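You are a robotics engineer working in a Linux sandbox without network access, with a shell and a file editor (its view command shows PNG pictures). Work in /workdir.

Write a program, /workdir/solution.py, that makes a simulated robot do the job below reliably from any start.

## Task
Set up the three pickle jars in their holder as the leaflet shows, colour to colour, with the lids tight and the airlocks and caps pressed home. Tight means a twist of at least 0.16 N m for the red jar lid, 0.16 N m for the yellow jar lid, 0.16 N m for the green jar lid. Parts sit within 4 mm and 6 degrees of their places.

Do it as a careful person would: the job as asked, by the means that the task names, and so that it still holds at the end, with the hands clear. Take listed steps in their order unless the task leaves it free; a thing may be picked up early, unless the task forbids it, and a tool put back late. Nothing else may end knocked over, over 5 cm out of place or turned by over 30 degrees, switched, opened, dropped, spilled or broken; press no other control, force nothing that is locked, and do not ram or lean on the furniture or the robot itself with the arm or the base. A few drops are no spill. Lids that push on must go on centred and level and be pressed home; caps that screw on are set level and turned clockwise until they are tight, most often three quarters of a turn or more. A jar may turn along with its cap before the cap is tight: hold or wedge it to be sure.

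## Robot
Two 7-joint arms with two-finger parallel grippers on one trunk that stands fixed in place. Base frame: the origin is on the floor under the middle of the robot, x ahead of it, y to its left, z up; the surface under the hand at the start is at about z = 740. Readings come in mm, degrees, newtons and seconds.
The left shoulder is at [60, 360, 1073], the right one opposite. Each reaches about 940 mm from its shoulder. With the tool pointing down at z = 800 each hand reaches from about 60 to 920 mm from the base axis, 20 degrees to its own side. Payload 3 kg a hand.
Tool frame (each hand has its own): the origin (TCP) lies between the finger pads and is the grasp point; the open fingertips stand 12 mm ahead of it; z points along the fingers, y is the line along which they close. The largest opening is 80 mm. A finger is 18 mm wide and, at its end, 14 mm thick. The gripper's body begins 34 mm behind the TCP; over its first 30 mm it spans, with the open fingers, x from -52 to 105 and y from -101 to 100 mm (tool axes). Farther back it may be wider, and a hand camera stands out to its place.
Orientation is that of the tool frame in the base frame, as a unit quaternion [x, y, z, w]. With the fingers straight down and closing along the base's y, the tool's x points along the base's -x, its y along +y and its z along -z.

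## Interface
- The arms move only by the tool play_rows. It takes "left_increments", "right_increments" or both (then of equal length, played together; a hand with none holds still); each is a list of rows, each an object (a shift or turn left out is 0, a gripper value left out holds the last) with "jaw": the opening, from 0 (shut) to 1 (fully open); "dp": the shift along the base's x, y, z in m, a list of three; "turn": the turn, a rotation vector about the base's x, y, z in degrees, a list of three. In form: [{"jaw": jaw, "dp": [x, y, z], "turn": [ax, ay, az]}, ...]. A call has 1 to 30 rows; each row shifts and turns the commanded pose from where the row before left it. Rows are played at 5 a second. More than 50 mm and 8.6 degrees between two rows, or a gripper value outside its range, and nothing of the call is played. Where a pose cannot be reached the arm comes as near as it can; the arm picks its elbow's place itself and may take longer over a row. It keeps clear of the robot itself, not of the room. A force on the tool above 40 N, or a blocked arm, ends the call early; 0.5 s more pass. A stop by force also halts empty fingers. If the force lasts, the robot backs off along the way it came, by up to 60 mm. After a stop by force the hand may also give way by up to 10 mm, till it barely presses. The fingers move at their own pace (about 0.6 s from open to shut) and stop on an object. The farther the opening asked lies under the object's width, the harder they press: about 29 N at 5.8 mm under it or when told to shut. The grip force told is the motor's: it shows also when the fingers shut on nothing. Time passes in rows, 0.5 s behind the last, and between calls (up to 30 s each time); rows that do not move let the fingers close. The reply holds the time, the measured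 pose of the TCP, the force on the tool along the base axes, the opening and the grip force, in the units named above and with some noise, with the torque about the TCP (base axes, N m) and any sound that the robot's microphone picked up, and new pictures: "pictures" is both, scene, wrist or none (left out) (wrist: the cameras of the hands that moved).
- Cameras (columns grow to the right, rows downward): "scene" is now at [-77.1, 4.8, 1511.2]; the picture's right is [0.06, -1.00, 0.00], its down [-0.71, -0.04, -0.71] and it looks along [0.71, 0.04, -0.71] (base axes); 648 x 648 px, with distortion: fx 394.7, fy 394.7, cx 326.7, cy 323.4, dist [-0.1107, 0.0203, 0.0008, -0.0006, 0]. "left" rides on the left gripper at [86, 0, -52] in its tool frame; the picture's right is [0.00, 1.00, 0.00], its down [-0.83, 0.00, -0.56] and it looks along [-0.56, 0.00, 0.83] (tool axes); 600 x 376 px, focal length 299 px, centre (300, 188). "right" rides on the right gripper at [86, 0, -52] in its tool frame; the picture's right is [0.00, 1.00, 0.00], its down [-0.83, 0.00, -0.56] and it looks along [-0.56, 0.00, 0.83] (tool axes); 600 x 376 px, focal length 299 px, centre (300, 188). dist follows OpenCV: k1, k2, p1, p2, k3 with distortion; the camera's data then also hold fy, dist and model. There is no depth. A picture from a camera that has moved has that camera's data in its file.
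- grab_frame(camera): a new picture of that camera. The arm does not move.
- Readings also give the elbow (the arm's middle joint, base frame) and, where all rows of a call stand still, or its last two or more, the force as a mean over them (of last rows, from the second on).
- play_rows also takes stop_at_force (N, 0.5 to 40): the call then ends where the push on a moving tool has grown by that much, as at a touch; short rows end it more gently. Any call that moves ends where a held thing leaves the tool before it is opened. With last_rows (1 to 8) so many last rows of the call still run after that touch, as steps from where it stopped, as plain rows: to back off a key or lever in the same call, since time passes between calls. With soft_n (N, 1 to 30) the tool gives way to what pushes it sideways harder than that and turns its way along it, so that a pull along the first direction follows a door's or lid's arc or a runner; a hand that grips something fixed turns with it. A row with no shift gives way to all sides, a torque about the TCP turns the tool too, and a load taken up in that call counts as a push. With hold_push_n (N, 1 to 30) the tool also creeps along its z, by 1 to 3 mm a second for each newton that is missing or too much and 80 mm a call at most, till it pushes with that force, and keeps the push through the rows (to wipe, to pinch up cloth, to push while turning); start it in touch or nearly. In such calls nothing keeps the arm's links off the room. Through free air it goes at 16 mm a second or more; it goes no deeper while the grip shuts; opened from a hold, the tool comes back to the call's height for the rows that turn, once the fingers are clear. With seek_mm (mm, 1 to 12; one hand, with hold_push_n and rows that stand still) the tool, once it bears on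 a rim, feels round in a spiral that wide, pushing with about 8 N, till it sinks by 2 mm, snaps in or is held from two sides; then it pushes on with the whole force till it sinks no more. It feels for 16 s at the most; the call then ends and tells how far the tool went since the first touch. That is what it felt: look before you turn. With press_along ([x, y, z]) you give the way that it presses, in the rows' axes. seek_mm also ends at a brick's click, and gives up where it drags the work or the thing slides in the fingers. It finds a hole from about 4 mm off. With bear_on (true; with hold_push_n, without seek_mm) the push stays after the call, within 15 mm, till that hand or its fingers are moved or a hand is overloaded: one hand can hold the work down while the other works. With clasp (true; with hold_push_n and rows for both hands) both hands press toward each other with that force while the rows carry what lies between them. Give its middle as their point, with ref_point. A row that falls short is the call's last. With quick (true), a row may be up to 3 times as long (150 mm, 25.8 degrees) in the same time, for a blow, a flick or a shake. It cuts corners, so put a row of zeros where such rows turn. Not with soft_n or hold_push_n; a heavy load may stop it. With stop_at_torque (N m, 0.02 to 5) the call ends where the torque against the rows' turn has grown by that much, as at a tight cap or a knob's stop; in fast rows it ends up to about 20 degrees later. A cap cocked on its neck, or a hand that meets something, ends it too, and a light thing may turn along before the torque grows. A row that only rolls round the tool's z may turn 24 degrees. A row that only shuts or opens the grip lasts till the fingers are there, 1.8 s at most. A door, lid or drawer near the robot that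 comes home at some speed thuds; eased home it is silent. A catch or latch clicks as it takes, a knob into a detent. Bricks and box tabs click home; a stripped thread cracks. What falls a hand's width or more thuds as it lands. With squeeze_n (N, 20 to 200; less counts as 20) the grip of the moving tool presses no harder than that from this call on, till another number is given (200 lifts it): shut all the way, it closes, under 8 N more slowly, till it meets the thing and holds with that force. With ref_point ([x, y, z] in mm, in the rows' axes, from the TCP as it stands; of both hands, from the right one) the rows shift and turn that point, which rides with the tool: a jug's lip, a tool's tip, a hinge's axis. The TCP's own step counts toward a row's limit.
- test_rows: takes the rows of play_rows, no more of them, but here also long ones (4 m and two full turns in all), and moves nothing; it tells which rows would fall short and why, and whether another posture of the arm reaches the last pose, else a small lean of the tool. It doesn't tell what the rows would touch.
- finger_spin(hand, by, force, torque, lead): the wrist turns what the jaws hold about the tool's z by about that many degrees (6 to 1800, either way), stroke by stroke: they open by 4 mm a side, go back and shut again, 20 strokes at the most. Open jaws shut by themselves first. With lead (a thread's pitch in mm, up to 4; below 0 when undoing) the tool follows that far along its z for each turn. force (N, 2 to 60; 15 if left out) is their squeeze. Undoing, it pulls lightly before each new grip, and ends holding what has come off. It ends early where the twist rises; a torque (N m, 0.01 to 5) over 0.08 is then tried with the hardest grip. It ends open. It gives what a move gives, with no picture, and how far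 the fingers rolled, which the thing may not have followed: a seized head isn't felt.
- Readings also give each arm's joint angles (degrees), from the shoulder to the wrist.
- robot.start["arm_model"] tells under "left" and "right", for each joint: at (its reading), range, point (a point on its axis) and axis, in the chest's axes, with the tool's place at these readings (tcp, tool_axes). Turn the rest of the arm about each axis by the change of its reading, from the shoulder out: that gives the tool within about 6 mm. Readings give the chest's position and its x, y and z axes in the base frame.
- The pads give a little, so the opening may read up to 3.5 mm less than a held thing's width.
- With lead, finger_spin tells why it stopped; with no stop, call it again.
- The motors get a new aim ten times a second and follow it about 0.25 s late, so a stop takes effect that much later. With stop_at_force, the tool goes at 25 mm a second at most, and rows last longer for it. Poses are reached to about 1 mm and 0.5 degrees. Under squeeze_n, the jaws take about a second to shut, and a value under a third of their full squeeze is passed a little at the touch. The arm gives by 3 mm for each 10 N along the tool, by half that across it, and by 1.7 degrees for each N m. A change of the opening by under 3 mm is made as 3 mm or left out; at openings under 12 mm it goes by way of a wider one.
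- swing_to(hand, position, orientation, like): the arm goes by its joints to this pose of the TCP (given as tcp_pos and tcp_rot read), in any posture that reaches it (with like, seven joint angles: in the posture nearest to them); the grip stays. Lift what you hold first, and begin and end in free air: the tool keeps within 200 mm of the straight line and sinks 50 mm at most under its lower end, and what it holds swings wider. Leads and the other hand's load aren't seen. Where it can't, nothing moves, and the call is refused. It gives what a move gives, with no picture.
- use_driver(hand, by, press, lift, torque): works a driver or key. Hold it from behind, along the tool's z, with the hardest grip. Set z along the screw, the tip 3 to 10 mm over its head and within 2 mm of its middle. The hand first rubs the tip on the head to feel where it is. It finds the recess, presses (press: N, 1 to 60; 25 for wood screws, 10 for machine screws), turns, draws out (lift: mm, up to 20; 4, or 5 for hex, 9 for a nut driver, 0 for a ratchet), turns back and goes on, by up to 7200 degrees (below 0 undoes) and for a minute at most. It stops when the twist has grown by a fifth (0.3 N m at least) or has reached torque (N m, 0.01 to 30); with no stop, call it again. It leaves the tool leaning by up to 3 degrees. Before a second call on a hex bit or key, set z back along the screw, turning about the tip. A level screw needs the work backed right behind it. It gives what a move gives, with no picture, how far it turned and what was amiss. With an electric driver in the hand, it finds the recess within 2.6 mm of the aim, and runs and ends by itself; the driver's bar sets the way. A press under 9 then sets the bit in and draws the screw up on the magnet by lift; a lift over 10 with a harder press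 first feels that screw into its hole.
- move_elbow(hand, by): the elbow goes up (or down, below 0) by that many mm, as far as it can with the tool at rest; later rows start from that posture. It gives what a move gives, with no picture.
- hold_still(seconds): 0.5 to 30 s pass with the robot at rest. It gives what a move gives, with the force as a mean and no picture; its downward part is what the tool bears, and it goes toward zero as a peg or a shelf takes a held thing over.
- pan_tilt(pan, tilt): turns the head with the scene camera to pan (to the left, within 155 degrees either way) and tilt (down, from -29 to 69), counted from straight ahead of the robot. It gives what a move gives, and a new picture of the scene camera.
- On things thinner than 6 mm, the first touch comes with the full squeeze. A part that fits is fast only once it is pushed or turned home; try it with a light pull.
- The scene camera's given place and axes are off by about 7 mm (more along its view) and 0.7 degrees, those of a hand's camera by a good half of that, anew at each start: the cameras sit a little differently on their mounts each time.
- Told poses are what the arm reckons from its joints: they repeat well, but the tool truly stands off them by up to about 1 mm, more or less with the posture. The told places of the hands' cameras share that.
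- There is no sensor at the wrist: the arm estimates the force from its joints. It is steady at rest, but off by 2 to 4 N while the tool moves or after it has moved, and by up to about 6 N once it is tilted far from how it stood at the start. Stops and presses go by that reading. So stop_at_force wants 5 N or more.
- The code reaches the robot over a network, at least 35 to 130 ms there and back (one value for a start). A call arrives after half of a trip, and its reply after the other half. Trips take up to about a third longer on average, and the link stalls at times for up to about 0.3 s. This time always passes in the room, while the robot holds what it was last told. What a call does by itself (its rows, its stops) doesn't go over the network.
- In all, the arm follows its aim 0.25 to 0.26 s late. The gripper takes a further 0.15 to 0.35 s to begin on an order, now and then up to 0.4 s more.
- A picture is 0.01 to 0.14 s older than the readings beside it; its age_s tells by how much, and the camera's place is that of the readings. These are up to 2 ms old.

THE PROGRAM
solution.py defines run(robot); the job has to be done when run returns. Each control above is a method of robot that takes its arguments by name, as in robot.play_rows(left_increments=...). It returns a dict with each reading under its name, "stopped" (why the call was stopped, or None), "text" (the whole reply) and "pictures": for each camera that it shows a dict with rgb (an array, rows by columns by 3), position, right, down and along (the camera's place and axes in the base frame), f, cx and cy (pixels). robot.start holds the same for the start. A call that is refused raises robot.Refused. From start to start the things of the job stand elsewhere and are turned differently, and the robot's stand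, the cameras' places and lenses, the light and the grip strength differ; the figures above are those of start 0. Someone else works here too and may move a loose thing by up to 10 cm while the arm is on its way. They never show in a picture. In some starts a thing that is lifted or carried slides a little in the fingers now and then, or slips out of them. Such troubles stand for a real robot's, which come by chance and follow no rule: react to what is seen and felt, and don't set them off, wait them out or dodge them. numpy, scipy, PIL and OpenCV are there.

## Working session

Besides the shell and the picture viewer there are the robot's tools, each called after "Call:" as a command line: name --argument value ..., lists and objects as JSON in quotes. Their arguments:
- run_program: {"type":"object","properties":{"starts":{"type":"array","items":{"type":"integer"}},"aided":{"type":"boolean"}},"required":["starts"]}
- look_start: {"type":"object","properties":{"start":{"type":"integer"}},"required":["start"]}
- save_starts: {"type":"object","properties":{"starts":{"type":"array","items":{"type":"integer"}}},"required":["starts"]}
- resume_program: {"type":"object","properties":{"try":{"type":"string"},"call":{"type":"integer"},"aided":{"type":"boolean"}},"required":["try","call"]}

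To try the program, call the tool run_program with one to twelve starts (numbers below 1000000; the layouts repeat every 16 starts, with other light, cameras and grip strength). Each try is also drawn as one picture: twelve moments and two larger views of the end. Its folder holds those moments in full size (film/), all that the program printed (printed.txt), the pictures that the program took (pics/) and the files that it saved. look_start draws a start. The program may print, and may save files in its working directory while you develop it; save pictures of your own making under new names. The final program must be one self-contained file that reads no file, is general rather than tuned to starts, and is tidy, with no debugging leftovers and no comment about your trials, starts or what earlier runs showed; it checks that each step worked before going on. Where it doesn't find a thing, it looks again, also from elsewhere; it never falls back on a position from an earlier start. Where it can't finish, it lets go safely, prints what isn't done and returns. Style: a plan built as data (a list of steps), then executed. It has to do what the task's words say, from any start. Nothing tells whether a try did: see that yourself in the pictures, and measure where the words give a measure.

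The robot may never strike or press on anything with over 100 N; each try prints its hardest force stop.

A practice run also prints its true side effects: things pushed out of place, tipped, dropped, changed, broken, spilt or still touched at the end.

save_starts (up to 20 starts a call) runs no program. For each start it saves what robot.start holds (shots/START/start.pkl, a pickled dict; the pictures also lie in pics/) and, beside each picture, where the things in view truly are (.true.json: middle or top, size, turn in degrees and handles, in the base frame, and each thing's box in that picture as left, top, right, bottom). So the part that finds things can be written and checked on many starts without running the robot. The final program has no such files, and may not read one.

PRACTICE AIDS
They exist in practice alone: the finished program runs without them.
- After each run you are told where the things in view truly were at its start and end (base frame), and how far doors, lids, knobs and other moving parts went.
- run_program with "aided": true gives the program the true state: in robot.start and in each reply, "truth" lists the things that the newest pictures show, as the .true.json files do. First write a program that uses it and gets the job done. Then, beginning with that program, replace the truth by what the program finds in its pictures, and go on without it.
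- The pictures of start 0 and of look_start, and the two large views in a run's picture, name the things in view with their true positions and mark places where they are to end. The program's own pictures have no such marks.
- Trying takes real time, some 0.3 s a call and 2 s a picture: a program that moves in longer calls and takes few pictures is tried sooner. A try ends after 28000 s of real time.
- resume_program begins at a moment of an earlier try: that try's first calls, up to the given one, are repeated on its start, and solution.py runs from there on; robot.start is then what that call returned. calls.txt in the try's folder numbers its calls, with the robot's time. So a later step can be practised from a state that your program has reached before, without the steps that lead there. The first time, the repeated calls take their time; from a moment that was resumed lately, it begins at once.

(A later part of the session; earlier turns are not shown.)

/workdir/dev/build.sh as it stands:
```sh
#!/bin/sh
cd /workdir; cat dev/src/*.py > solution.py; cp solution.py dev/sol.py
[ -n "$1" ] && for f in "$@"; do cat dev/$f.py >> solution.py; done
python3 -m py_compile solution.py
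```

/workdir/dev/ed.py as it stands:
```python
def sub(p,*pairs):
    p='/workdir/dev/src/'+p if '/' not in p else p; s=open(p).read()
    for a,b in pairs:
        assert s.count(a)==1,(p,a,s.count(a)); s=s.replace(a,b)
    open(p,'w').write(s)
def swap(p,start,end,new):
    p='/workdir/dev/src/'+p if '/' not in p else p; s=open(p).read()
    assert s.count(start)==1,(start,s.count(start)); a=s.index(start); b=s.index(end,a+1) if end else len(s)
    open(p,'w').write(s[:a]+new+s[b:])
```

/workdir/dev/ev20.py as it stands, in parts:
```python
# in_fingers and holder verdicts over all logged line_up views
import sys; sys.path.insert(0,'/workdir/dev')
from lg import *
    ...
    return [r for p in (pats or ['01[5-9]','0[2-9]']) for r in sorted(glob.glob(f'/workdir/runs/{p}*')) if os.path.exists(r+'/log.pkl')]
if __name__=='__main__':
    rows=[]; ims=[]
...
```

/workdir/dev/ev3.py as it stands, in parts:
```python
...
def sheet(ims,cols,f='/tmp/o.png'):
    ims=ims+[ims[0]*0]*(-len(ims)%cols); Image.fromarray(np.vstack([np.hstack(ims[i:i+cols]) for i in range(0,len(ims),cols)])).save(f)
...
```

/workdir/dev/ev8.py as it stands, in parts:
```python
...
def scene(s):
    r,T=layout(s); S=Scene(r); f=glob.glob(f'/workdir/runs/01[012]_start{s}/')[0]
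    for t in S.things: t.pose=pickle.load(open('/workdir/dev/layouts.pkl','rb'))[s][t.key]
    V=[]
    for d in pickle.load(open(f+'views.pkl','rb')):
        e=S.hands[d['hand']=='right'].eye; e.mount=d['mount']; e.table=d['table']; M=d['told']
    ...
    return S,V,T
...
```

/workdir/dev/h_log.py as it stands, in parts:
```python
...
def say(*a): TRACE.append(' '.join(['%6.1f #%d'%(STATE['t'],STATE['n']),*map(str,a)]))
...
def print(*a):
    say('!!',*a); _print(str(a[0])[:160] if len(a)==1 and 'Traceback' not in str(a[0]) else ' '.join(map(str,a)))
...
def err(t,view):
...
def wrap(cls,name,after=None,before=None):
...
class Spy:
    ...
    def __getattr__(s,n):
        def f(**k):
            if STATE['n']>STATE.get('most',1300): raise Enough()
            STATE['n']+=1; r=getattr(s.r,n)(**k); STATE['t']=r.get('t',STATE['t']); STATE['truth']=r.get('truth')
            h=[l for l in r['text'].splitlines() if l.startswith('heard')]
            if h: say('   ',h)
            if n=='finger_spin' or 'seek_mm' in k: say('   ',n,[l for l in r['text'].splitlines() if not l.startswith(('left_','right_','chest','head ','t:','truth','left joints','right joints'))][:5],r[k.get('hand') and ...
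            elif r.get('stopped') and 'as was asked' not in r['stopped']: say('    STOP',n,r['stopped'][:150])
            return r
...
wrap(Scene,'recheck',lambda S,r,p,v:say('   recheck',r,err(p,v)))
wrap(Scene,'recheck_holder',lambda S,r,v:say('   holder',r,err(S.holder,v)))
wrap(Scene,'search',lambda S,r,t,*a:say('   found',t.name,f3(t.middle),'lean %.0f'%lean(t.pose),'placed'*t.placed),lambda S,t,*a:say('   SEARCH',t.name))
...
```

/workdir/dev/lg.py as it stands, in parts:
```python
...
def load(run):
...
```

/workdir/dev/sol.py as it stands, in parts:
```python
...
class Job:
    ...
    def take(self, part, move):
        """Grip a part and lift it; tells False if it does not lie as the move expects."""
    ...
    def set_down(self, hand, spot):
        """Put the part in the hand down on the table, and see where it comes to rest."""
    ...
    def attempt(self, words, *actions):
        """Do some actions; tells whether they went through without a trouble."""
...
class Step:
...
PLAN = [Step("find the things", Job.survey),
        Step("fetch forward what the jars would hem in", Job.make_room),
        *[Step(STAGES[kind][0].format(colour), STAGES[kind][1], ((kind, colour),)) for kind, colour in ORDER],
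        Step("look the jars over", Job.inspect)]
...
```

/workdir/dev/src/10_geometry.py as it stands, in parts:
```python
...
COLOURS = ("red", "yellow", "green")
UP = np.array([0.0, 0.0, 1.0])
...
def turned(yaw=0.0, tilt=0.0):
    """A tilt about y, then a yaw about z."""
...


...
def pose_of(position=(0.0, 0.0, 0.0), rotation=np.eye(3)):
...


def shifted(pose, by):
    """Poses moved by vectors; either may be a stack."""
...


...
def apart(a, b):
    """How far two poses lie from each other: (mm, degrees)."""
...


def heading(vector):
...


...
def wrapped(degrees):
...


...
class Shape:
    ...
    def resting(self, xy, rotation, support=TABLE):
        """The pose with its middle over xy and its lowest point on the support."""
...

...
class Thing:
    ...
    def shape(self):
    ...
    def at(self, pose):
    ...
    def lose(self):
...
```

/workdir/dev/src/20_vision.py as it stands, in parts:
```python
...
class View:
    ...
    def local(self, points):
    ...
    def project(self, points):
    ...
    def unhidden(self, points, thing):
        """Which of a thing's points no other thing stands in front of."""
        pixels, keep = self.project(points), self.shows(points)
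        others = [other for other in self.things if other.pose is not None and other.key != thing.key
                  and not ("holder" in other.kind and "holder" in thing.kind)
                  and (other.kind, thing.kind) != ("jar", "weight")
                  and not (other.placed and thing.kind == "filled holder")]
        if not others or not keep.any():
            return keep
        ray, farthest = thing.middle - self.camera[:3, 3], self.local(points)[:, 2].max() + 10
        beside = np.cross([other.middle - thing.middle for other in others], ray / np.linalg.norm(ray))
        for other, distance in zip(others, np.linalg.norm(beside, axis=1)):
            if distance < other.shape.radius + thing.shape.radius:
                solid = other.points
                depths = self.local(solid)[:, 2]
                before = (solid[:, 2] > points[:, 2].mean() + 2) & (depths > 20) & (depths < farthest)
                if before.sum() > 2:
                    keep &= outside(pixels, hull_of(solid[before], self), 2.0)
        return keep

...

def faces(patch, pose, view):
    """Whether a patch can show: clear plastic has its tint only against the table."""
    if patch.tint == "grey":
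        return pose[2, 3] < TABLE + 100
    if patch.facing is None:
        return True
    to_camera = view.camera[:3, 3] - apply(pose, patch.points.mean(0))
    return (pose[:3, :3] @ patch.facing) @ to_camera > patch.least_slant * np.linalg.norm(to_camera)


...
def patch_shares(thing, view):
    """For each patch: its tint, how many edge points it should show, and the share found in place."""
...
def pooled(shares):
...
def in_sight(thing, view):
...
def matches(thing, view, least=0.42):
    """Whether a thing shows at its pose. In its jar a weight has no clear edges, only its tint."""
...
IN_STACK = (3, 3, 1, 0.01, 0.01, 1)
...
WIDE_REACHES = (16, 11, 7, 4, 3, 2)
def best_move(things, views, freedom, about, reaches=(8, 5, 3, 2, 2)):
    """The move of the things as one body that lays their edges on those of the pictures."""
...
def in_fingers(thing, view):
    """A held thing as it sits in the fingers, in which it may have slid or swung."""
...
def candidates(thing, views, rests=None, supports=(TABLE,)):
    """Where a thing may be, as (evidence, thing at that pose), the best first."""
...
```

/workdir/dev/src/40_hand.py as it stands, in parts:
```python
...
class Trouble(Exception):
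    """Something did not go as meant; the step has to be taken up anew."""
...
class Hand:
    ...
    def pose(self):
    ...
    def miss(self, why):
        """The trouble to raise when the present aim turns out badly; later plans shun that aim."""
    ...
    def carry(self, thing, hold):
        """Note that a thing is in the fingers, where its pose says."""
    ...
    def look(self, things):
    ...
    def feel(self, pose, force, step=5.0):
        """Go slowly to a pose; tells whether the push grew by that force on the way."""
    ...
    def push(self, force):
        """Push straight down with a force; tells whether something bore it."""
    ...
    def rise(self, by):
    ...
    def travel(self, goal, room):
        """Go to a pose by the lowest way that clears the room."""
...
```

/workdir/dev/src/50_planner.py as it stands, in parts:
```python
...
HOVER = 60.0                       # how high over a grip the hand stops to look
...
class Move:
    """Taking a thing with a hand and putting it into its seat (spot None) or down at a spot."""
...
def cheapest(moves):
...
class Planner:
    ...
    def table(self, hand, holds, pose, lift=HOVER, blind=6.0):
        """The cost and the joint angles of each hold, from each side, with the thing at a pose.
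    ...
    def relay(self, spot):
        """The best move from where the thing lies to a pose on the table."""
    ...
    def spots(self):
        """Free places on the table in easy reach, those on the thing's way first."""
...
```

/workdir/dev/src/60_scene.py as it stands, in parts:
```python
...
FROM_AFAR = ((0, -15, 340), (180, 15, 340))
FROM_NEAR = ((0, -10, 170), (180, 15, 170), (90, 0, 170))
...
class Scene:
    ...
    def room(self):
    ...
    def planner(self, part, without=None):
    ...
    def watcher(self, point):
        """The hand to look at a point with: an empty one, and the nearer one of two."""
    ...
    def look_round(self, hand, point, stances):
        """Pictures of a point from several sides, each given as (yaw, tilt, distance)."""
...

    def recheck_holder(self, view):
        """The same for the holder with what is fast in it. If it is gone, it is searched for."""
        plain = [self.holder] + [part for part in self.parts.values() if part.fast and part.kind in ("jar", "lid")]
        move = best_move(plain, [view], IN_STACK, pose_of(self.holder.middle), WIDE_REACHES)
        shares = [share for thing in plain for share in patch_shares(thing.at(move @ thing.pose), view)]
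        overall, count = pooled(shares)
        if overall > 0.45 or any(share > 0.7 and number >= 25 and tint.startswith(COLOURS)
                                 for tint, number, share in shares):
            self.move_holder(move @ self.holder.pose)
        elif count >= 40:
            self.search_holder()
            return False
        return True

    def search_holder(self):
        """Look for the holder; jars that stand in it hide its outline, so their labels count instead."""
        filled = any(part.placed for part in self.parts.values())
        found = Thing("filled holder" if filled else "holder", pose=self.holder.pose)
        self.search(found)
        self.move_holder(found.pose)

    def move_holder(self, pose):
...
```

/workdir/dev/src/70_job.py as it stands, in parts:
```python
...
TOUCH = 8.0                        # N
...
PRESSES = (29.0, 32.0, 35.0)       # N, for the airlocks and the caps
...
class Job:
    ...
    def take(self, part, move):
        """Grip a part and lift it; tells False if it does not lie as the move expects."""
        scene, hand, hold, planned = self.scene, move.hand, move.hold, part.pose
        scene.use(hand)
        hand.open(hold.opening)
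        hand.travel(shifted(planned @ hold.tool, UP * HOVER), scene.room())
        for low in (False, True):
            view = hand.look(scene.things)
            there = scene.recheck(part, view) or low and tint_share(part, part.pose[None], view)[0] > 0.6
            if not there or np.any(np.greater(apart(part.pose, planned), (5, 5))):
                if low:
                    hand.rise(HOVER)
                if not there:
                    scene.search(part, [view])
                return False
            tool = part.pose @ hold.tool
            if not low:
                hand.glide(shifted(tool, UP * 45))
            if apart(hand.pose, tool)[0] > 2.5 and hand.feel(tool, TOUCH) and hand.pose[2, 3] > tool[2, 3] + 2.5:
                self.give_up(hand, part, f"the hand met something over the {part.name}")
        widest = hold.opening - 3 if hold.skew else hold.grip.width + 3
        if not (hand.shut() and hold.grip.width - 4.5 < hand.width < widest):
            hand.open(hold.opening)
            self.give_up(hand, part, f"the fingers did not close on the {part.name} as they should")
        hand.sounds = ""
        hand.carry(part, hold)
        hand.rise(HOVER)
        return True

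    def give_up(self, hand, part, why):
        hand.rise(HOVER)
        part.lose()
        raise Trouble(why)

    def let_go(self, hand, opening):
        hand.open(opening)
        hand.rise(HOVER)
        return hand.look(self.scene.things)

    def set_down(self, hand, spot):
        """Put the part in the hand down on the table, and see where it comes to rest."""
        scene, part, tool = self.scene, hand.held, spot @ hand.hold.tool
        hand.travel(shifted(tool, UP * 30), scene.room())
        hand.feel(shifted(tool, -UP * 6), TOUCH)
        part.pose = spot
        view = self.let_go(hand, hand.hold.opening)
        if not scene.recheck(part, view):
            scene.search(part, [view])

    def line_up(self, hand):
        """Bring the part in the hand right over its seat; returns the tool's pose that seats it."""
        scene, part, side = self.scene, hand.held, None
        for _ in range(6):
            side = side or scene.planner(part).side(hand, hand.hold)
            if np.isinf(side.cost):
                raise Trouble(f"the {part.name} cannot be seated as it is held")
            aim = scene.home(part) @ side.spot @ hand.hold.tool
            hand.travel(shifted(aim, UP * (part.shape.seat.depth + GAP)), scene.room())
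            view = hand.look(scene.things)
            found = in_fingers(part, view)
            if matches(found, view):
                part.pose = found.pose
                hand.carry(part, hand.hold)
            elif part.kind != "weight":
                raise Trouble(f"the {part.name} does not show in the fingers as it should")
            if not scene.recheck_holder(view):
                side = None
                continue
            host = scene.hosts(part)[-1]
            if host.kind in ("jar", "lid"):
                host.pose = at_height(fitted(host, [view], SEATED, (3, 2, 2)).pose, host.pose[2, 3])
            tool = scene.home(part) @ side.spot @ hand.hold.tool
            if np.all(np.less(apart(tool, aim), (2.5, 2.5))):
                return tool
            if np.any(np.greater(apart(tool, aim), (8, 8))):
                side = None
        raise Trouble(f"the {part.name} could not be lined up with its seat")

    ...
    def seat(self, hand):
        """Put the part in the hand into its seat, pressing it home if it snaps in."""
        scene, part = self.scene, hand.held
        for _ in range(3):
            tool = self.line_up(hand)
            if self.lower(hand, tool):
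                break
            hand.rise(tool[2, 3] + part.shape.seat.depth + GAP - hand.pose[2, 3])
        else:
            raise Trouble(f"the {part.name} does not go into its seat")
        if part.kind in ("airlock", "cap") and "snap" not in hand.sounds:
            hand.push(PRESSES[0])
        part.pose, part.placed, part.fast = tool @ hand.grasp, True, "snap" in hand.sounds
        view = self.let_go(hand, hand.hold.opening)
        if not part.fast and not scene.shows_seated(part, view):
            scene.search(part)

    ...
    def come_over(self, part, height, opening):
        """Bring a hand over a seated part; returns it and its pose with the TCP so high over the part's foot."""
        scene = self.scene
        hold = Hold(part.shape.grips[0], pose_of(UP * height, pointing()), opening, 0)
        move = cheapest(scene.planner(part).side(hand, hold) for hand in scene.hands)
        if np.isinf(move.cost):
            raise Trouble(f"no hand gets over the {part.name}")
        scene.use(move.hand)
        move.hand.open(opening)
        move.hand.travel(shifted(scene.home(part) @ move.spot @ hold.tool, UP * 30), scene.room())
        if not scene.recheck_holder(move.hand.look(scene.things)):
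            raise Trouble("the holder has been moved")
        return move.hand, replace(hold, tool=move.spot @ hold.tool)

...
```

```bash
cd /workdir; cat > /tmp/e3.py <<'E'
import sys; sys.path.insert(0,'/workdir/dev')
from ed import *
swap('20_vision.py','''        others = [other for other in self.things if other.pose is not None''','''        if not others or''','''        others = [other for other in self.things if may_hide(other, thing)]
''')
sub('20_vision.py',('''def faces(patch''','''def may_hide(other, thing):
    """Whether one thing can be in front of another; a weight shows through its jar."""
    if thing.kind == "filled holder" and (other.placed or other.kind == "holder"):
        return False
    return other.pose is not None and other.key != thing.key and (other.kind, thing.kind) != ("jar", "weight")


def faces(patch'''))
swap('60_scene.py','    def recheck_holder(','    def search_holder','''    def recheck_holder(self, hand, view):
        """The same for the holder with what is fast in it. If it is gone, it is searched for."""
        plain = [self.holder] + [part for part in self.parts.values() if part.fast and part.kind in ("jar", "lid")]
        move = best_move(plain, [view], IN_STACK, pose_of(self.holder.middle), WIDE_REACHES)
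        shares = [share for thing in plain for share in patch_shares(thing.at(move @ thing.pose), view)]
        overall, count = pooled(shares)
        if overall > 0.45 or any(share > 0.7 and number >= 25 and tint.startswith(COLOURS)
                                 for tint, number, share in shares):
            self.move_holder(move @ self.holder.pose)
        elif count >= 40:
            trouble = hand.miss("the holder did not show where it had been")
            self.search_holder()
            raise trouble

''')
sub('70_job.py',
 ('''    def give_up(self, hand, part, why):
        hand.rise(HOVER)
        part.lose()
        raise Trouble(why)
''','''    def give_up(self, hand, part, why):
        hand.rise(HOVER)
        part.lose()
        raise hand.miss(why)

    def regard(self, hand):
        """See how the part sits in the fingers; returns the picture, and whether that bears out the grip."""
        part, view = hand.held, hand.look(self.scene.things)
        found = in_fingers(part, view)
        slight = np.all(np.less(apart(found.pose, part.pose), (4, 4)))
        if matches(found, view, 0.42 if slight else 0.6):
            part.pose = found.pose
            hand.carry(part, hand.hold)
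            return view, True
        return view, part.kind == "weight" or not in_sight(part, view)
'''),
 ('''        scene, part, tool = self.scene, hand.held, spot @ hand.hold.tool
        hand.travel(shifted(tool, UP * 30), scene.room())
        hand.feel(shifted(tool, -UP * 6), TOUCH)
''','''        scene, part = self.scene, hand.held
        tool = spot @ hand.hold.tool
        hand.travel(shifted(tool, UP * 30), scene.room())
        self.regard(hand)
        if np.isfinite(scene.planner(part).table(hand, [hand.hold], shifted(spot, UP * 4))[0][0, 0]):
            tool = spot @ hand.hold.tool
            hand.travel(shifted(tool, UP * 30), scene.room())
        hand.feel(shifted(tool, -UP * 6), TOUCH)
'''),
 ('''            view = hand.look(scene.things)
            found = in_fingers(part, view)
            if matches(found, view):
                part.pose = found.pose
                hand.carry(part, hand.hold)
            elif part.kind != "weight":
                raise Trouble(f"the {part.name} does not show in the fingers as it should")
            if not scene.recheck_holder(view):
                side = None
                continue
''','''            view, borne_out = self.regard(hand)
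            if not borne_out:
                raise hand.miss(f"the {part.name} does not show in the fingers as it should")
            scene.recheck_holder(hand, view)
'''),
 ('''raise Trouble(f"the {part.name} could not be lined''','''raise hand.miss(f"the {part.name} could not be lined'''),
 ('''            raise Trouble(f"the {part.name} does not go into its seat")
        if part.kind in ("airlock", "cap") and "snap" not in hand.sounds:
            hand.push(PRESSES[0])
''','''            raise hand.miss(f"the {part.name} does not go into its seat")
        if part.kind in ("airlock", "cap") and "snap" not in hand.sounds:
            if not hand.push(PRESSES[0]) and "snap" not in hand.sounds:
                hand.rise(HOVER + 30)
                scene.search_holder()
                raise Trouble(f"nothing bore the push on the {part.name}")
'''),
 ('''        if not scene.recheck_holder(move.hand.look(scene.things)):
            raise Trouble("the holder has been moved")
''','''        scene.recheck_holder(move.hand, move.hand.look(scene.things))
'''))
sub('/workdir/dev/h_log.py',
 ("wrap(Scene,'recheck_holder',lambda S,r,v:say('   holder',r,err(S.holder,v)))","wrap(Scene,'recheck_holder',lambda S,r,h,v:say('   holder',err(S.holder,v)))"),
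 ("            if n=='finger_spin' or","            if n=='move_elbow': say('    elbow',k['hand'],r[k['hand']+'_elbow'])\n            if n=='finger_spin' or"))
E
python3 /tmp/e3.py; dev/build.sh; cat > /tmp/t4.py <<'E'
import sys; sys.path.insert(0,'/workdir/dev')
from ev20 import *
import time
for name in ['018_start102','018_start108','018_start101','018_start107','018_start105']:
    V=load(name)
    groups={}
    for v in V:
        if v.tag[-1]=='look_round' and (v.tag[-2]=='inspect' or v.n>220 and any(t.placed for t in v.things)) or v.tag[-1]=='overview' and v.n>200: groups.setdefault(v.n//25,[]).append(v)
    for g,vs in groups.items():
        x=[x for v in vs for x in v.truth or [] if 'holder' in x['name']]
        t0=time.time(); c=candidates(Thing('filled holder'),vs)
        print(name,[v.n for v in vs],vs[0].tag[-1],sum(t.placed for t in vs[0].things),[(round(w,2),(t.middle-x[0]['centre'])[:2].round(1).tolist() if x else None,round(wrapped(heading(t.pose[:3,0])-x[0]['yaw']),1) if x else None) for w,t in c[:3]],'%.1fs'%(time.time()-t0))
E
python3 /tmp/t4.py | sed 's/np.float64//g'
```

```text
018_start102 [394, 399] look_round 12 [((0.47), [-2.6, -0.4], (0.1)), ((0.47), [-2.6, -0.4], (0.1)), ((0.47), [-2.6, -0.4], (0.1))] 0.8s
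018_start102 [407, 411, 415, 419] overview 12 [((1.69), [-1.0, 0.9], (0.1))] 1.0s
018_start102 [426, 431, 446] look_round 12 [((0.96), [-1.3, -0.3], (0.1))] 1.0s
018_start102 [452, 460, 464, 468, 472] look_round 12 [((1.59), [-1.6, 0.3], (-0.1)), ((-0.06), [6.0, -188.7], (-179.3))] 1.2s
018_start102 [479, 485, 491, 495, 499] look_round 12 [((1.75), [-1.6, -0.8], (0.1)), ((-0.27), [-10.9, 187.8], (-178.4))] 1.6s
018_start102 [503, 507, 512, 521] overview 12 [((0.47), [-1.5, -0.6], (0.1)), ((0.47), [-1.5, -0.6], (0.1)), ((0.47), [-1.5, -0.6], (0.1))] 0.9s
018_start102 [526, 530, 534, 542, 548] overview 12 [((0.49), [-1.4, -0.7], (0.1)), ((0.49), [-1.4, -0.7], (0.1)), ((0.49), [-1.4, -0.7], (0.1))] 1.0s
018_start102 [553, 557, 562, 566, 570] overview 12 [((0.48), [-1.6, -0.2], (0.1)), ((0.48), [-1.6, -0.2], (0.1)), ((0.48), [-1.6, -0.2], (0.1))] 0.9s
018_start102 [576, 584, 587, 591, 594] look_round 12 [(0.0, [-1.0, 1.3], (0.0)), (0.0, [-0.9, 1.4], (0.1)), (0.0, [-2.9, 1.2], (-0.3))] 0.4s
018_start102 [601, 606] look_round 12 [((0.49), [-1.3, -0.5], (0.1)), ((0.49), [-1.3, -0.5], (0.1)), ((0.49), [-1.3, -0.5], (0.1))] 0.7s
018_start102 [701, 705, 709] look_round 15 [((1.49), [-1.0, 0.6], (0.2)), ((0.05), [8.0, -187.8], (-179.0)), ((0.04), [-10.3, 189.9], (-178.6))] 0.9s
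018_start108 [231, 236, 242, 246, 249] look_round 2 [((0.86), [-0.7, 0.7], (0.3))] 0.8s
018_start108 [252, 256, 261, 269, 273] overview 2 [((0.56), [-1.8, 0.8], (0.1))] 0.9s
018_start108 [277, 282, 289, 294, 299] overview 2 [((0.6), [-1.3, -0.2], (0.1))] 0.8s
018_start108 [303, 307, 310, 314, 320] overview 2 [] 0.5s
018_start108 [330, 334, 340, 345] overview 2 [((0.09), [-3.2, -0.3], (-86.3)), ((0.07), [-3.2, -0.3], (-86.2))] 0.4s
018_start108 [352, 358, 363, 367, 371] look_round 2 [(-0.1, [-224.0, 275.8], (11.3))] 0.4s
018_start108 [375, 379, 384, 393, 397] overview 2 [((0.33), [-1.0, 1.2], (0.1)), ((0.33), [-0.9, 1.2], (0.1)), ((0.04), [267.8, -103.3], (-75.0))] 0.9s
018_start108 [402, 406, 413, 419] overview 2 [((0.38), [-1.6, 0.9], (0.0)), ((0.38), [-1.6, 0.9], (0.0)), ((0.38), [-1.6, 0.9], (0.0))] 0.9s
018_start108 [435, 440, 444] look_round 2 [((0.3), [-2.0, -0.4], (0.2)), ((0.3), [-2.0, -0.4], (0.2)), ((0.3), [-2.0, -0.4], (0.2))] 0.6s
018_start101 [460, 463, 467] look_round 15 [((1.48), [-0.7, 1.4], (0.0)), ((0.08), [-0.6, -189.0], (179.7)), ((0.07), [-1.9, 191.5], (-179.1))] 0.8s
018_start107 [570] look_round 15 [((0.53), [-0.2, -1.0], (-0.4)), ((0.1), [2.4, 189.3], (-178.9))] 0.3s
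018_start107 [575, 579] look_round 15 [((1.0), [-0.8, -1.2], (-0.4))] 0.5s
018_start105 [574] look_round 11 [((0.42), [-3.2, -0.2], (1.9)), ((0.42), [-3.2, -0.3], (1.9)), ((0.25), [93.2, -93.0], (-88.0))] 0.2s
018_start105 [579, 588, 592, 597] look_round 11 [((1.36), [-1.5, -0.1], (-0.2)), ((0.01), [-0.9, -189.8], (-177.7)), (-0.3, [33.6, -12.0], (-77.2))] 1.0s
018_start105 [601, 608, 613, 617, 622] overview 11 [((0.74), [-1.5, -1.7], (-0.3)), ((-0.01), [91.7, -94.8], (-87.8)), (-0.1, [100.5, -177.9], (-97.2))] 1.3s
018_start105 [626, 631, 636] look_round 11 [] 0.1s
018_start105 [722] look_round 14 [((0.45), [-3.3, -1.2], (1.0)), ((0.45), [-3.3, -1.1], (1.0))] 0.1s
018_start105 [727, 731, 736, 741] look_round 14 [] 0.1s
018_start105 [778, 783, 792, 797] look_round 14 [((0.86), [-1.8, 0.3], (-0.1)), (-0.3, [-86.2, -190.1], (179.1))] 0.8s
018_start105 [803] look_round 14 [((0.36), [-1.3, -0.1], (-0.3)), ((0.36), [-1.3, -0.1], (-0.3)), ((0.36), [-1.3, -0.1], (-0.3))] 0.4s
```

```bash
cd /workdir; cat > dev/h_flip.py <<'E'

def _turn(J,part,to):
    S=J.scene
    for _ in range(3):
        P=S.planner(part); move=Move(np.inf)
        for xy in P.spots():
            move=cheapest(P.relay(part.shape.resting(xy,turned(yaw,to))) for yaw in (range(0,360,45) if to%180 else (0,)))
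            if np.isfinite(move.cost): break
        if np.isinf(move.cost): raise Trouble('no relay')
        if J.take(part,move): J.set_down(move.hand,move.spot); return
def _shots(J,part):
    S=J.scene; V=S.look_round(S.watcher(part.middle),part.middle,FROM_AFAR[:1]+FROM_NEAR); say('   SHOT',err(part,V[-1]))
def _flip(J):
    S=J.scene
    for key in [('cap',c) for c in COLOURS]+[('lid',c) for c in COLOURS]+[('weight','red')]:
        p=S.parts[key]
        J.attempt('flip '+p.name,J.empty_hands,S.find_lost,partial(_shots,J,p),partial(_turn,J,p,90),partial(_shots,J,p),partial(_turn,J,p,180 if p.kind!='weight' else 135),partial(_shots,J,p))
PLAN[1:]=[Step('flip',_flip)]
E
dev/build.sh h_log h_flip
```

```text
(no output)
```

Call:
run_program --starts '[102,105,108]' --aided true

```text
start 102: the program ran to its end; ended at 1356 s after 968 calls; force stops 0; side effects: none; picture: runs/021_start102/film.png
truly, at the start (base frame, mm): oak jar holder middle [781.0, 68.0, 757.0], turned -88.0 degrees; red label jar middle [467.0, 397.0, 799.0], turned -127.0 degrees; glass weight middle [665.0, 228.0, 753.0], turned -62.0 degrees; yellow label jar middle [533.0, 232.0, 799.0], turned -163.0 degrees; glass weight middle [546.0, 48.0, 753.0], turned -126.0 degrees; green label jar middle [796.0, 406.0, 799.0], turned -95.0 degrees; glass weight middle [563.0, 426.0, 753.0], turned -111.0 degrees; red jar lid middle [400.0, -126.0, 750.0], turned 137.0 degrees; red airlock middle [845.0, -339.0, 756.0], turned -102.0 degrees; red airlock cap middle [678.0, -19.0, 746.0], turned 87.0 degrees; yellow jar lid middle [611.0, -143.0, 750.0], turned 30.0 degrees; yellow airlock middle [558.0, -301.0, 756.0], turned -124.0 degrees; yellow airlock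 cap middle [533.0, -387.0, 746.0], turned 175.0 degrees; green jar lid middle [716.0, -211.0, 750.0], turned -89.0 degrees; green airlock middle [715.0, -330.0, 756.0], turned 68.0 degrees; green airlock cap middle [556.0, -30.0, 746.0], turned -86.0 degrees
truly, at the end (base frame, mm): 
flip red cap: no relay
flip green cap: no relay
flip red weight: the red weight is nowhere to be seen
All three jars are set up.
cpu 202 views 182 calls 968 t 1356.1

start 105: the program ran to its end; ended at 1053 s after 860 calls; force stops 0; side effects: none; picture: runs/021_start105/film.png
truly, at the start (base frame, mm): oak jar holder middle [714.0, 95.0, 757.0], turned -91.0 degrees; red label jar middle [688.0, 486.0, 799.0], turned 131.0 degrees; glass weight middle [483.0, 87.0, 753.0], turned 52.0 degrees; yellow label jar middle [962.0, 382.0, 799.0], turned -74.0 degrees; glass weight middle [570.0, 411.0, 753.0], turned -169.0 degrees; green label jar middle [405.0, 187.0, 799.0], turned -156.0 degrees; glass weight middle [586.0, 317.0, 753.0], turned -76.0 degrees; red jar lid middle [875.0, -153.0, 750.0], turned 76.0 degrees; red airlock middle [825.0, 79.0, 756.0], turned 126.0 degrees; red airlock cap middle [509.0, 167.0, 746.0], turned -89.0 degrees; yellow jar lid middle [688.0, -114.0, 750.0], turned 89.0 degrees; yellow airlock middle [470.0, -228.0, 756.0], turned 91.0 degrees; yellow airlock cap middle [581.0, -213.0, 746.0], turned 22.0 degrees; green jar lid middle [575.0, -103.0, 750.0], turned -165.0 degrees; green airlock middle [732.0, -294.0, 756.0], turned -85.0 degrees; green airlock cap middle [627.0, -330.0, 746.0], turned -7.0 degrees
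truly, at the end (base frame, mm): oak jar holder middle [714.0, 95.0, 757.0], turned -91.0 degrees; red label jar middle [688.0, 486.0, 799.0], turned 131.0 degrees; glass weight middle [483.0, 87.0, 753.0], turned 52.0 degrees; yellow label jar middle [962.0, 382.0, 799.0], turned -74.0 degrees; glass weight middle [570.0, 411.0, 753.0], turned -169.0 degrees; green label jar middle [405.0, 187.0, 799.0], turned -156.0 degrees; glass weight middle [586.0, 317.0, 753.0], turned -76.0 degrees; red jar lid middle [623.0, -202.0, 762.0], turned 91.0 degrees; red airlock middle [825.0, 79.0, 756.0], turned 126.0 degrees; red airlock cap middle [517.0, 182.0, 759.0], turned 135.0 degrees; yellow jar lid middle [688.0, -114.0, 750.0], turned 89.0 degrees; yellow airlock middle [470.0, -228.0, 756.0], turned 91.0 degrees; yellow airlock cap middle [521.0, -19.0, 746.0], turned -29.0 degrees; green jar lid middle [593.0, -172.0, 750.0], turned -166.0 degrees; green airlock middle [732.0, -294.0, 756.0], turned -85.0 degrees
flip red cap: no relay
flip green cap: the green cap is nowhere to be seen
flip red lid: the red lid is nowhere to be seen
^^^^^^^^^^^^^^^^^^
  File "solution.py", line 1471, in look_round
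    views += self.picture_from(hand, pose)
             ~~~~~~~~~~~~~~~~~^^^^^^^^^^^^
  File "
cpu 109 views 169 calls 860 t 1052.4

start 108: the program ran to its end; ended at 798 s after 633 calls; force stops 0; side effects: none; picture: runs/021_start108/film.png
truly, at the start (base frame, mm): oak jar holder middle [649.0, -8.0, 757.0], turned -88.0 degrees; red label jar middle [478.0, 106.0, 799.0], turned 139.0 degrees; glass weight middle [745.0, 445.0, 753.0], turned -5.0 degrees; yellow label jar middle [536.0, 396.0, 799.0], turned -48.0 degrees; glass weight middle [597.0, 283.0, 753.0], turned -58.0 degrees; green label jar middle [774.0, 310.0, 799.0], turned -141.0 degrees; glass weight middle [360.0, 110.0, 753.0], turned -101.0 degrees; red jar lid middle [578.0, -426.0, 750.0], turned 25.0 degrees; red airlock middle [815.0, -265.0, 756.0], turned -93.0 degrees; red airlock cap middle [761.0, 131.0, 746.0], turned -110.0 degrees; yellow jar lid middle [493.0, -308.0, 750.0], turned 180.0 degrees; yellow airlock middle [844.0, -406.0, 756.0], turned -65.0 degrees; yellow airlock cap middle [758.0, -457.0, 746.0], turned 6.0 degrees; green jar lid middle [647.0, -262.0, 750.0], turned 30.0 degrees; green airlock middle [764.0, -96.0, 756.0], turned 89.0 degrees; green airlock cap middle [505.0, 12.0, 746.0], turned 96.0 degrees
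truly, at the end (base frame, mm): 
flip red cap: no relay
flip yellow cap: no relay
flip green cap: no relay
flip red lid: no relay
flip yellow lid: no relay
All three jars are set up.
cpu 39 views 120 calls 633 t 798.1
```

```bash
cd /workdir
for s in 102 105 108; do echo == $s; grep -E 'STEP|take|SHOT|!!|found|SEARCH|elbow|VAULT|STOP|thud' runs/021_start$s/trace.txt | grep -v elbow | cut -c1-150 | sed -n 2,70p; done; grep elbow runs/021_start102/trace.txt | head -8
```

```text
== 102
 112.3 #103 STEP flip
 112.3 #103 STEP flip red cap
 154.0 #126    SHOT red cap ag 0.85/110 err (-0.4,0.5,0.5) lean 0.0/0
 154.0 #126   take red cap (677.6,-18.5,746.5) right slant 35 skew 0 cost 10.4 to (595.4,124.6,759.0) lean 90
 211.2 #170    SHOT red cap ag 0.31/49 err (-0.3,-1.0,-0.0) lean 90.0/90
 211.2 #170 !! flip red cap: no relay
 211.2 #170 STEP flip yellow cap
 240.5 #195    SHOT yellow cap ag 0.79/110 err (-0.4,-0.0,0.5) lean 0.0/0
 240.5 #195   take yellow cap (532.6,-387.0,746.5) right slant 35 skew 0 cost 7.5 to (524.6,-124.6,759.0) lean 90
 288.0 #235    SHOT yellow cap ag 1.00/103 err (-0.7,0.5,-0.0) lean 90.0/90
 288.0 #235   take yellow cap (518.3,-122.5,759.0) right slant 145 skew 0 cost 11.0 to (520.0,-120.0,753.0) lean 180
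 348.6 #276    SHOT yellow cap ag 0.40/110 err (-1.2,-0.7,0.5) lean 180.0/180
 348.6 #276 STEP flip green cap
 369.5 #295    SHOT green cap ag 1.00/110 err (-0.4,-0.0,0.5) lean 0.0/0
 369.5 #295   take green cap (555.6,-30.0,746.5) left slant 35 skew 0 cost 6.5 to (566.5,-40.0,759.0) lean 90
 391.4 #309   take green cap (552.0,-35.1,746.5) left slant 35 skew 0 cost 6.3 to (566.5,-40.0,759.0) lean 90
 411.9 #326    SEARCH green cap
 441.8 #345    found green cap (532.2,-30.5,746.5) lean 0 
 463.5 #364    SHOT green cap ag 0.95/110 err (-0.8,-0.5,0.5) lean 0.0/180
 463.5 #364 !! flip green cap: no relay
 463.5 #364 STEP flip red lid
 489.8 #383    SHOT red lid ag 0.86/178 err (-0.3,-0.2,-0.5) lean 0.0/0
 489.8 #383   take red lid (399.7,-126.2,749.5) left slant 25 skew 0 cost 3.1 to (449.5,-20.0,769.5) lean 90
 557.9 #432    SHOT red lid ag 0.36/120 err (-0.4,2.0,-0.5) lean 90.0/90
 557.9 #432   take red lid (440.6,-25.0,769.5) left slant 145 skew 0 cost 10.9 to (440.0,-20.0,759.0) lean 180
 620.1 #478    SHOT red lid ag 0.56/120 at (439.6,-18.5,749.5)
 620.1 #478 STEP flip yellow lid
 642.2 #497    SHOT yellow lid ag 0.86/178 at (610.9,-143.1,749.5)
 642.2 #497   take yellow lid (610.9,-143.1,749.5) right slant 30 skew 0 cost 3.3 to (626.7,-146.7,769.5) lean 90
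 688.8 #538    SHOT yellow lid ag 0.13/120 err (2.9,3.8,-0.5) lean 90.0/90
 688.8 #538   take yellow lid (616.9,-144.2,769.5) right slant 145 skew 0 cost 7.0 to (620.0,-140.0,759.0) lean 180
 698.1 #544   take yellow lid (614.0,-148.0,769.5) right slant 145 skew 0 cost 6.8 to (620.0,-140.0,759.0) lean 180
 740.9 #581    SHOT yellow lid ag 0.90/120 err (-0.8,-0.9,-0.5) lean 180.0/180
 740.9 #581 STEP flip green lid
 764.4 #600    SHOT green lid ag 0.49/178 err (-0.1,-0.0,-0.5) lean 0.0/0
 764.4 #600   take green lid (715.9,-211.0,749.5) right slant 30 skew 0 cost 6.3 to (680.0,-229.5,769.5) lean 90
 812.5 #640    SHOT green lid ag 0.22/120 err (-0.7,-0.6,-0.5) lean 90.0/90
 812.5 #640   take green lid (682.3,-220.6,769.5) right slant 145 skew 0 cost 10.4 to (680.0,-220.0,759.0) lean 180
 862.0 #680    SHOT green lid ag 0.52/120 at (682.7,-221.7,749.5)
 862.0 #680 STEP flip red weight
 894.9 #705    SHOT red weight ag 0.59/112 at (545.9,48.3,753.5)
 894.9 #705   take red weight (545.9,48.3,753.5) right slant 40 skew 0 cost 4.2 to (553.5,60.0,761.5) lean 90
 929.1 #729    SEARCH red weight
1347.8 #963 !! flip red weight: the red weight is nowhere to be seen
1347.8 #963 STEP let go
1347.8 #963 STEP withdraw
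1356.1 #968 STEP withdraw
1356.1 #968 !! All three jars are set up.
1356.1 #968 !! cpu 202 views 182 calls 968 t 1356.1
== 105
 106.5 #100 STEP flip
 106.5 #100 STEP flip red cap
 148.0 #119    SHOT red cap ag 0.48/79 err (-1.6,-1.6,0.5) lean 0.0/0
 148.0 #119   take red cap (507.4,165.4,746.5) left slant 35 skew 0 cost 8.2 to (515.4,175.4,759.0) lean 90
 210.6 #162    SHOT red cap ag 0.81/74 err (-1.2,1.1,-0.0) lean 90.0/90
 210.6 #162 !! flip red cap: no relay
 210.6 #162 STEP flip yellow cap
 236.5 #185    SHOT yellow cap ag 0.75/106 err (-0.9,-0.5,0.5) lean 0.0/0
 236.5 #185   take yellow cap (580.1,-213.5,746.5) left slant 35 skew 0 cost 7.7 to (524.6,-15.4,759.0) lean 90
 301.4 #233    SHOT yellow cap ag 0.06/53 err (-0.0,-0.9,-0.0) lean 90.0/90
 301.4 #233   take yellow cap (522.0,-21.9,759.0) left slant 125 skew 0 cost 7.7 to (520.0,-20.0,753.0) lean 180
 365.4 #279    SHOT yellow cap ag 0.30/106 err (-0.7,-0.3,0.5) lean 180.0/180
 365.4 #279 STEP flip green cap
 387.1 #298    SHOT green cap ag 0.26/106 err (-0.9,-0.5,0.5) lean 0.0/0
 387.1 #298   take green cap (626.1,-330.5,746.5) right slant 35 skew 0 cost 8.5 to (620.0,-193.5,759.0) lean 90
 414.4 #320    SEARCH green cap
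 435.8 #336    found green cap (621.6,-244.2,746.5) lean 180 
 457.9 #355    SHOT green cap ag 0.91/106 err (0.6,-0.2,0.5) lean 180.0/180
 457.9 #355   take green cap (621.6,-244.2,746.5) right slant 180 skew 0 cost 0.0 to (620.0,-200.0,753.0) lean 180
 476.6 #375    SEARCH green cap
 663.0 #535 !! flip green cap: the green cap is nowhere to be seen
 663.0 #535 STEP flip red lid
 663.0 #535    SEARCH green cap
 751.2 #612    found green cap (617.3,-107.9,780.5) lean 0 
 773.7 #630    SHOT red lid ag 0.74/164 err (-0.4,-1.2,-0.5) lean 0.0/0
 773.7 #630   take red lid (874.6,-154.2,749.5) right slant 25 skew 0 cost 7.7 to (620.0,-190.5,769.5) lean 90
 798.3 #649    SEARCH red lid
 835.2 #674    found red lid (650.6,-251.4,749.5) lean 180 
 856.3 #693    SHOT red lid ag 0.66/120 at (650.6,-251.4,749.5)
 856.3 #693   take red lid (650.6,-251.4,749.5) right slant 180 skew 0 cost 0.1 to (620.0,-200.0,759.0) lean 180
 873.2 #712    SEARCH red lid
1052.4 #860 !! flip red lid: the red lid is nowhere to be seen
1052.4 #860 STEP flip yellow lid
1052.4 #860    SEARCH red lid
1052.4 #860 !! ^^^^^^^^^^^^^^^^^^
1052.4 #860 !! cpu 109 views 169 calls 860 t 1052.4
== 108
 100.6 #100 STEP flip
 100.6 #100 STEP flip red cap
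 138.7 #119    SHOT red cap ag 1.00/79 err (-0.4,0.6,0.5) lean 0.0/0
 138.7 #119   take red cap (760.6,131.6,746.5) left slant 35 skew 0 cost 11.3 to (466.5,-60.0,759.0) lean 90
 197.9 #163    SHOT red cap ag 0.62/95 err (-0.8,0.0,-0.0) lean 90.0/90
 197.9 #163 !! flip red cap: no relay
 197.9 #163 STEP flip yellow cap
 221.2 #182    SHOT yellow cap ag 1.00/108 err (-1.6,-0.5,0.5) lean 0.0/0
 221.2 #182   take yellow cap (756.4,-457.5,746.5) right slant 35 skew 0 cost 5.1 to (466.5,-140.0,759.0) lean 90
 276.0 #223    SHOT yellow cap ag 0.77/93 err (-1.1,-0.1,-0.0) lean 90.0/90
 276.0 #223 !! flip yellow cap: no relay
 276.0 #223 STEP flip green cap
 311.7 #248    SHOT green cap ag 1.00/79 err (-0.8,0.2,0.5) lean 0.0/0
 311.7 #248   take green cap (504.2,12.2,746.5) right slant 35 skew 0 cost 10.7 to (384.6,-84.6,759.0) lean 90
 370.7 #293    SHOT green cap ag 0.78/101 err (-0.6,1.0,0.0) lean 90.0/90
 370.7 #293 !! flip green cap: no relay
 370.7 #293 STEP flip red lid
 394.4 #312    SHOT red lid ag 0.58/176 err (-0.8,-1.1,-0.5) lean 0.0/0
 394.4 #312   take red lid (577.2,-427.1,749.5) right slant 35 skew 0 cost 6.7 to (409.5,20.0,769.5) lean 90
 453.6 #356    SHOT red lid ag 0.41/116 err (-0.7,-0.2,-0.5) lean 90.0/90
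 453.6 #356 !! flip red lid: no relay
 453.6 #356 STEP flip yellow lid
 481.1 #381    SHOT yellow lid ag 0.61/176 err (0.0,-0.7,-0.5) lean 0.0/0
 481.1 #381   take yellow lid (493.0,-308.7,749.5) right slant 30 skew 0 cost 3.6 to (506.7,-233.3,769.5) lean 90
 534.3 #421    SHOT yellow lid ag 0.46/114 err (-1.3,-0.6,-0.5) lean 90.0/90
 534.3 #421 !! flip yellow lid: no relay
 534.3 #421 STEP flip green lid
 556.1 #440    SHOT green lid ag 0.80/176 err (-0.3,-0.2,-0.5) lean 0.0/0
 556.1 #440   take green lid (646.7,-262.2,749.5) right slant 30 skew 0 cost 4.2 to (646.7,-293.3,769.5) lean 90
 610.5 #482    SHOT green lid ag 0.88/116 err (-1.1,-0.9,-0.5) lean 90.0/90
 610.5 #482   take green lid (633.9,-291.9,769.5) right slant 145 skew 0 cost 9.5 to (640.0,-300.0,759.0) lean 180
 654.9 #522    SHOT green lid ag 0.53/120 at (640.8,-298.1,749.5)
 654.9 #522 STEP flip red weight
 686.6 #546    SHOT red weight ag 1.00/106 at (745.0,445.8,753.5)
 686.6 #546   take red weight (745.0,445.8,753.5) left slant 60 skew 0 cost 8.4 to (669.5,349.5,761.5) lean 90
 736.8 #587    SHOT red weight ag 0.30/88 at (657.3,346.6,761.5)
 736.8 #587   take red weight (657.3,346.6,761.5) left slant 109 skew 0 cost 5.0 to (653.2,333.2,764.0) lean 135
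 791.4 #628    SHOT red weight ag 0.23/87 at (664.8,341.1,754.5)
 791.4 #628 STEP let go
 791.4 #628 STEP withdraw
 798.1 #633 STEP withdraw
 798.1 #633 !! All three jars are set up.
 798.1 #633 !! cpu 39 views 120 calls 633 t 798.1
   7.7 #6     elbow right [-109.0, -366.0, 1352.1]
  27.8 #27     elbow left [-101.0, 344.1, 1357.1]
  81.3 #76     elbow right [-97.9, -331.1, 1356.9]
 134.3 #108     elbow left [-85.0, 307.0, 1361.0]
 186.8 #151     elbow right [-106.0, -362.1, 1355.1]
 219.0 #175     elbow left [-108.2, 364.1, 1352.9]
 379.6 #300     elbow right [-129.3, -466.1, 1317.0]
 422.6 #331     elbow left [-27.1, 206.0, 1347.1]
```

```bash
cd /workdir; cat > /tmp/t5.py <<'E'
import sys; sys.path.insert(0,'/workdir/dev')
from ev20 import *
def cut(v,P,r=34,size=220):
    c=v.project(P); k=v.focal*r/v.local(P)[2]
    M=np.array([[-size/2/k,0,size/2+c[0]*size/2/k],[0,-size/2/k,size/2+c[1]*size/2/k]])
    im=cv2.warpAffine(v.rgb,M,(size,size),flags=cv2.INTER_CUBIC); cv2.putText(im,'#%d'%v.n,(2,12),0,.45,(255,255,255),1); return im
if __name__=='__main__':
  ims=[]
  for name,key,a,b in (('021_start102',('cap','yellow'),255,276),('021_start102',('cap','green'),346,364),('021_start105',('cap','yellow'),258,279),('021_start105',('cap','green'),337,355),
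     ('021_start102',('lid','red'),458,478),('021_start102',('lid','yellow'),560,581),('021_start102',('lid','green'),660,680),('021_start108',('lid','green'),500,522),('021_start105',('lid','red'),675,693),('021_start108',('weight','red'),605,628)):
    V=[v for v in load(name) if a<=v.n<=b][-4:]
    ims+=[cut(v,V[-1].T[key].middle,28 if key[0]=='cap' else 42) for v in V]+[np.zeros((220,220,3),np.uint8)]*(4-len(V))
  sheet(ims,8)
E
python3 /tmp/t5.py; sed -n '/^ 457.9 #355   take/,/SEARCH/p' runs/021_start105/trace.txt | cut -c1-200;  sed -n '/^ 856.3 #693   take/,/SEARCH/p' runs/021_start105/trace.txt | cut -c1-200; sed -n '/^ 894.9 #705   take/,/SEARCH/p' runs/021_start102/trace.txt | cut -c1-200;
```

```text
 457.9 #355   take green cap (621.6,-244.2,746.5) right slant 180 skew 0 cost 0.0 to (620.0,-200.0,753.0) lean 180
 463.7 #361    recheck True green cap ag 0.96/120 err (-0.6,0.1,0.5) lean 180.0/180
 467.1 #363     feel 8.0 free (0.3,0.3,-0.0) z 753.5
 467.1 #364    recheck True green cap ag 0.57/120 err (-0.5,0.3,0.5) lean 180.0/180
 468.8 #365     shut 37.1 37.7
 472.1 #370    grasp green cap ag 0.71/79 err (0.1,-2.0,1.6) lean 177.8/180 change (2.2,0.9,-1.2) (0.2,-2.1,-0.0)
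 474.5 #372     feel 8.0 touch (-0.3,0.7,22.7) z 769.0
 476.6 #375    recheck False green cap ag 0.34/114 err (-4.0,1.0,-9.5) lean 180.0/144
 476.6 #375    SEARCH green cap
 856.3 #693   take red lid (650.6,-251.4,749.5) right slant 180 skew 0 cost 0.1 to (620.0,-200.0,759.0) lean 180
 859.9 #698    recheck True red lid ag 0.90/120 at (650.4,-250.8,749.5)
 863.3 #700     feel 8.0 free (0.2,-0.8,-0.0) z 753.5
 863.3 #701    recheck True red lid ag 0.86/99 at (650.4,-251.1,749.5)
 865.1 #702     shut 57.9 37.4
 868.4 #707    grasp red lid ag 0.98/63 err (-1.4,0.1,-1.6) lean 178.3/180 change (-0.8,0.2,1.2) (0.1,-1.6,-0.0)
 871.1 #709     feel 8.0 touch (-0.3,0.3,18.1) z 766.9
 873.2 #712    recheck False red lid ag 0.17/120 err (-3.0,2.0,-12.5) lean 180.0/174
 873.2 #712    SEARCH red lid
 894.9 #705   take red weight (545.9,48.3,753.5) right slant 40 skew 0 cost 4.2 to (553.5,60.0,761.5) lean 90
 904.0 #710     elbow left [-108.2, 365.0, 1353.0]
 911.9 #715    recheck True red weight ag 0.37/140 at (544.9,49.9,753.5)
 915.1 #717     feel 8.0 free (-0.5,0.1,-0.5) z 768.5
 915.1 #718    recheck True red weight ag 0.48/179 at (545.5,48.9,753.5)
 916.4 #719     shut 13.1 30.9
 923.7 #724    grasp red weight ag 0.82/92 at (538.4,60.8,790.9) change (-0.8,-0.2,-1.3) (0.0,-0.0,-0.0)
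 927.0 #726     feel 8.0 touch (0.4,-0.3,4.2) z 758.0
 929.1 #729    recheck False red weight ag 0.03/139 at (540.0,60.0,761.5)
 929.1 #729    SEARCH red weight
```

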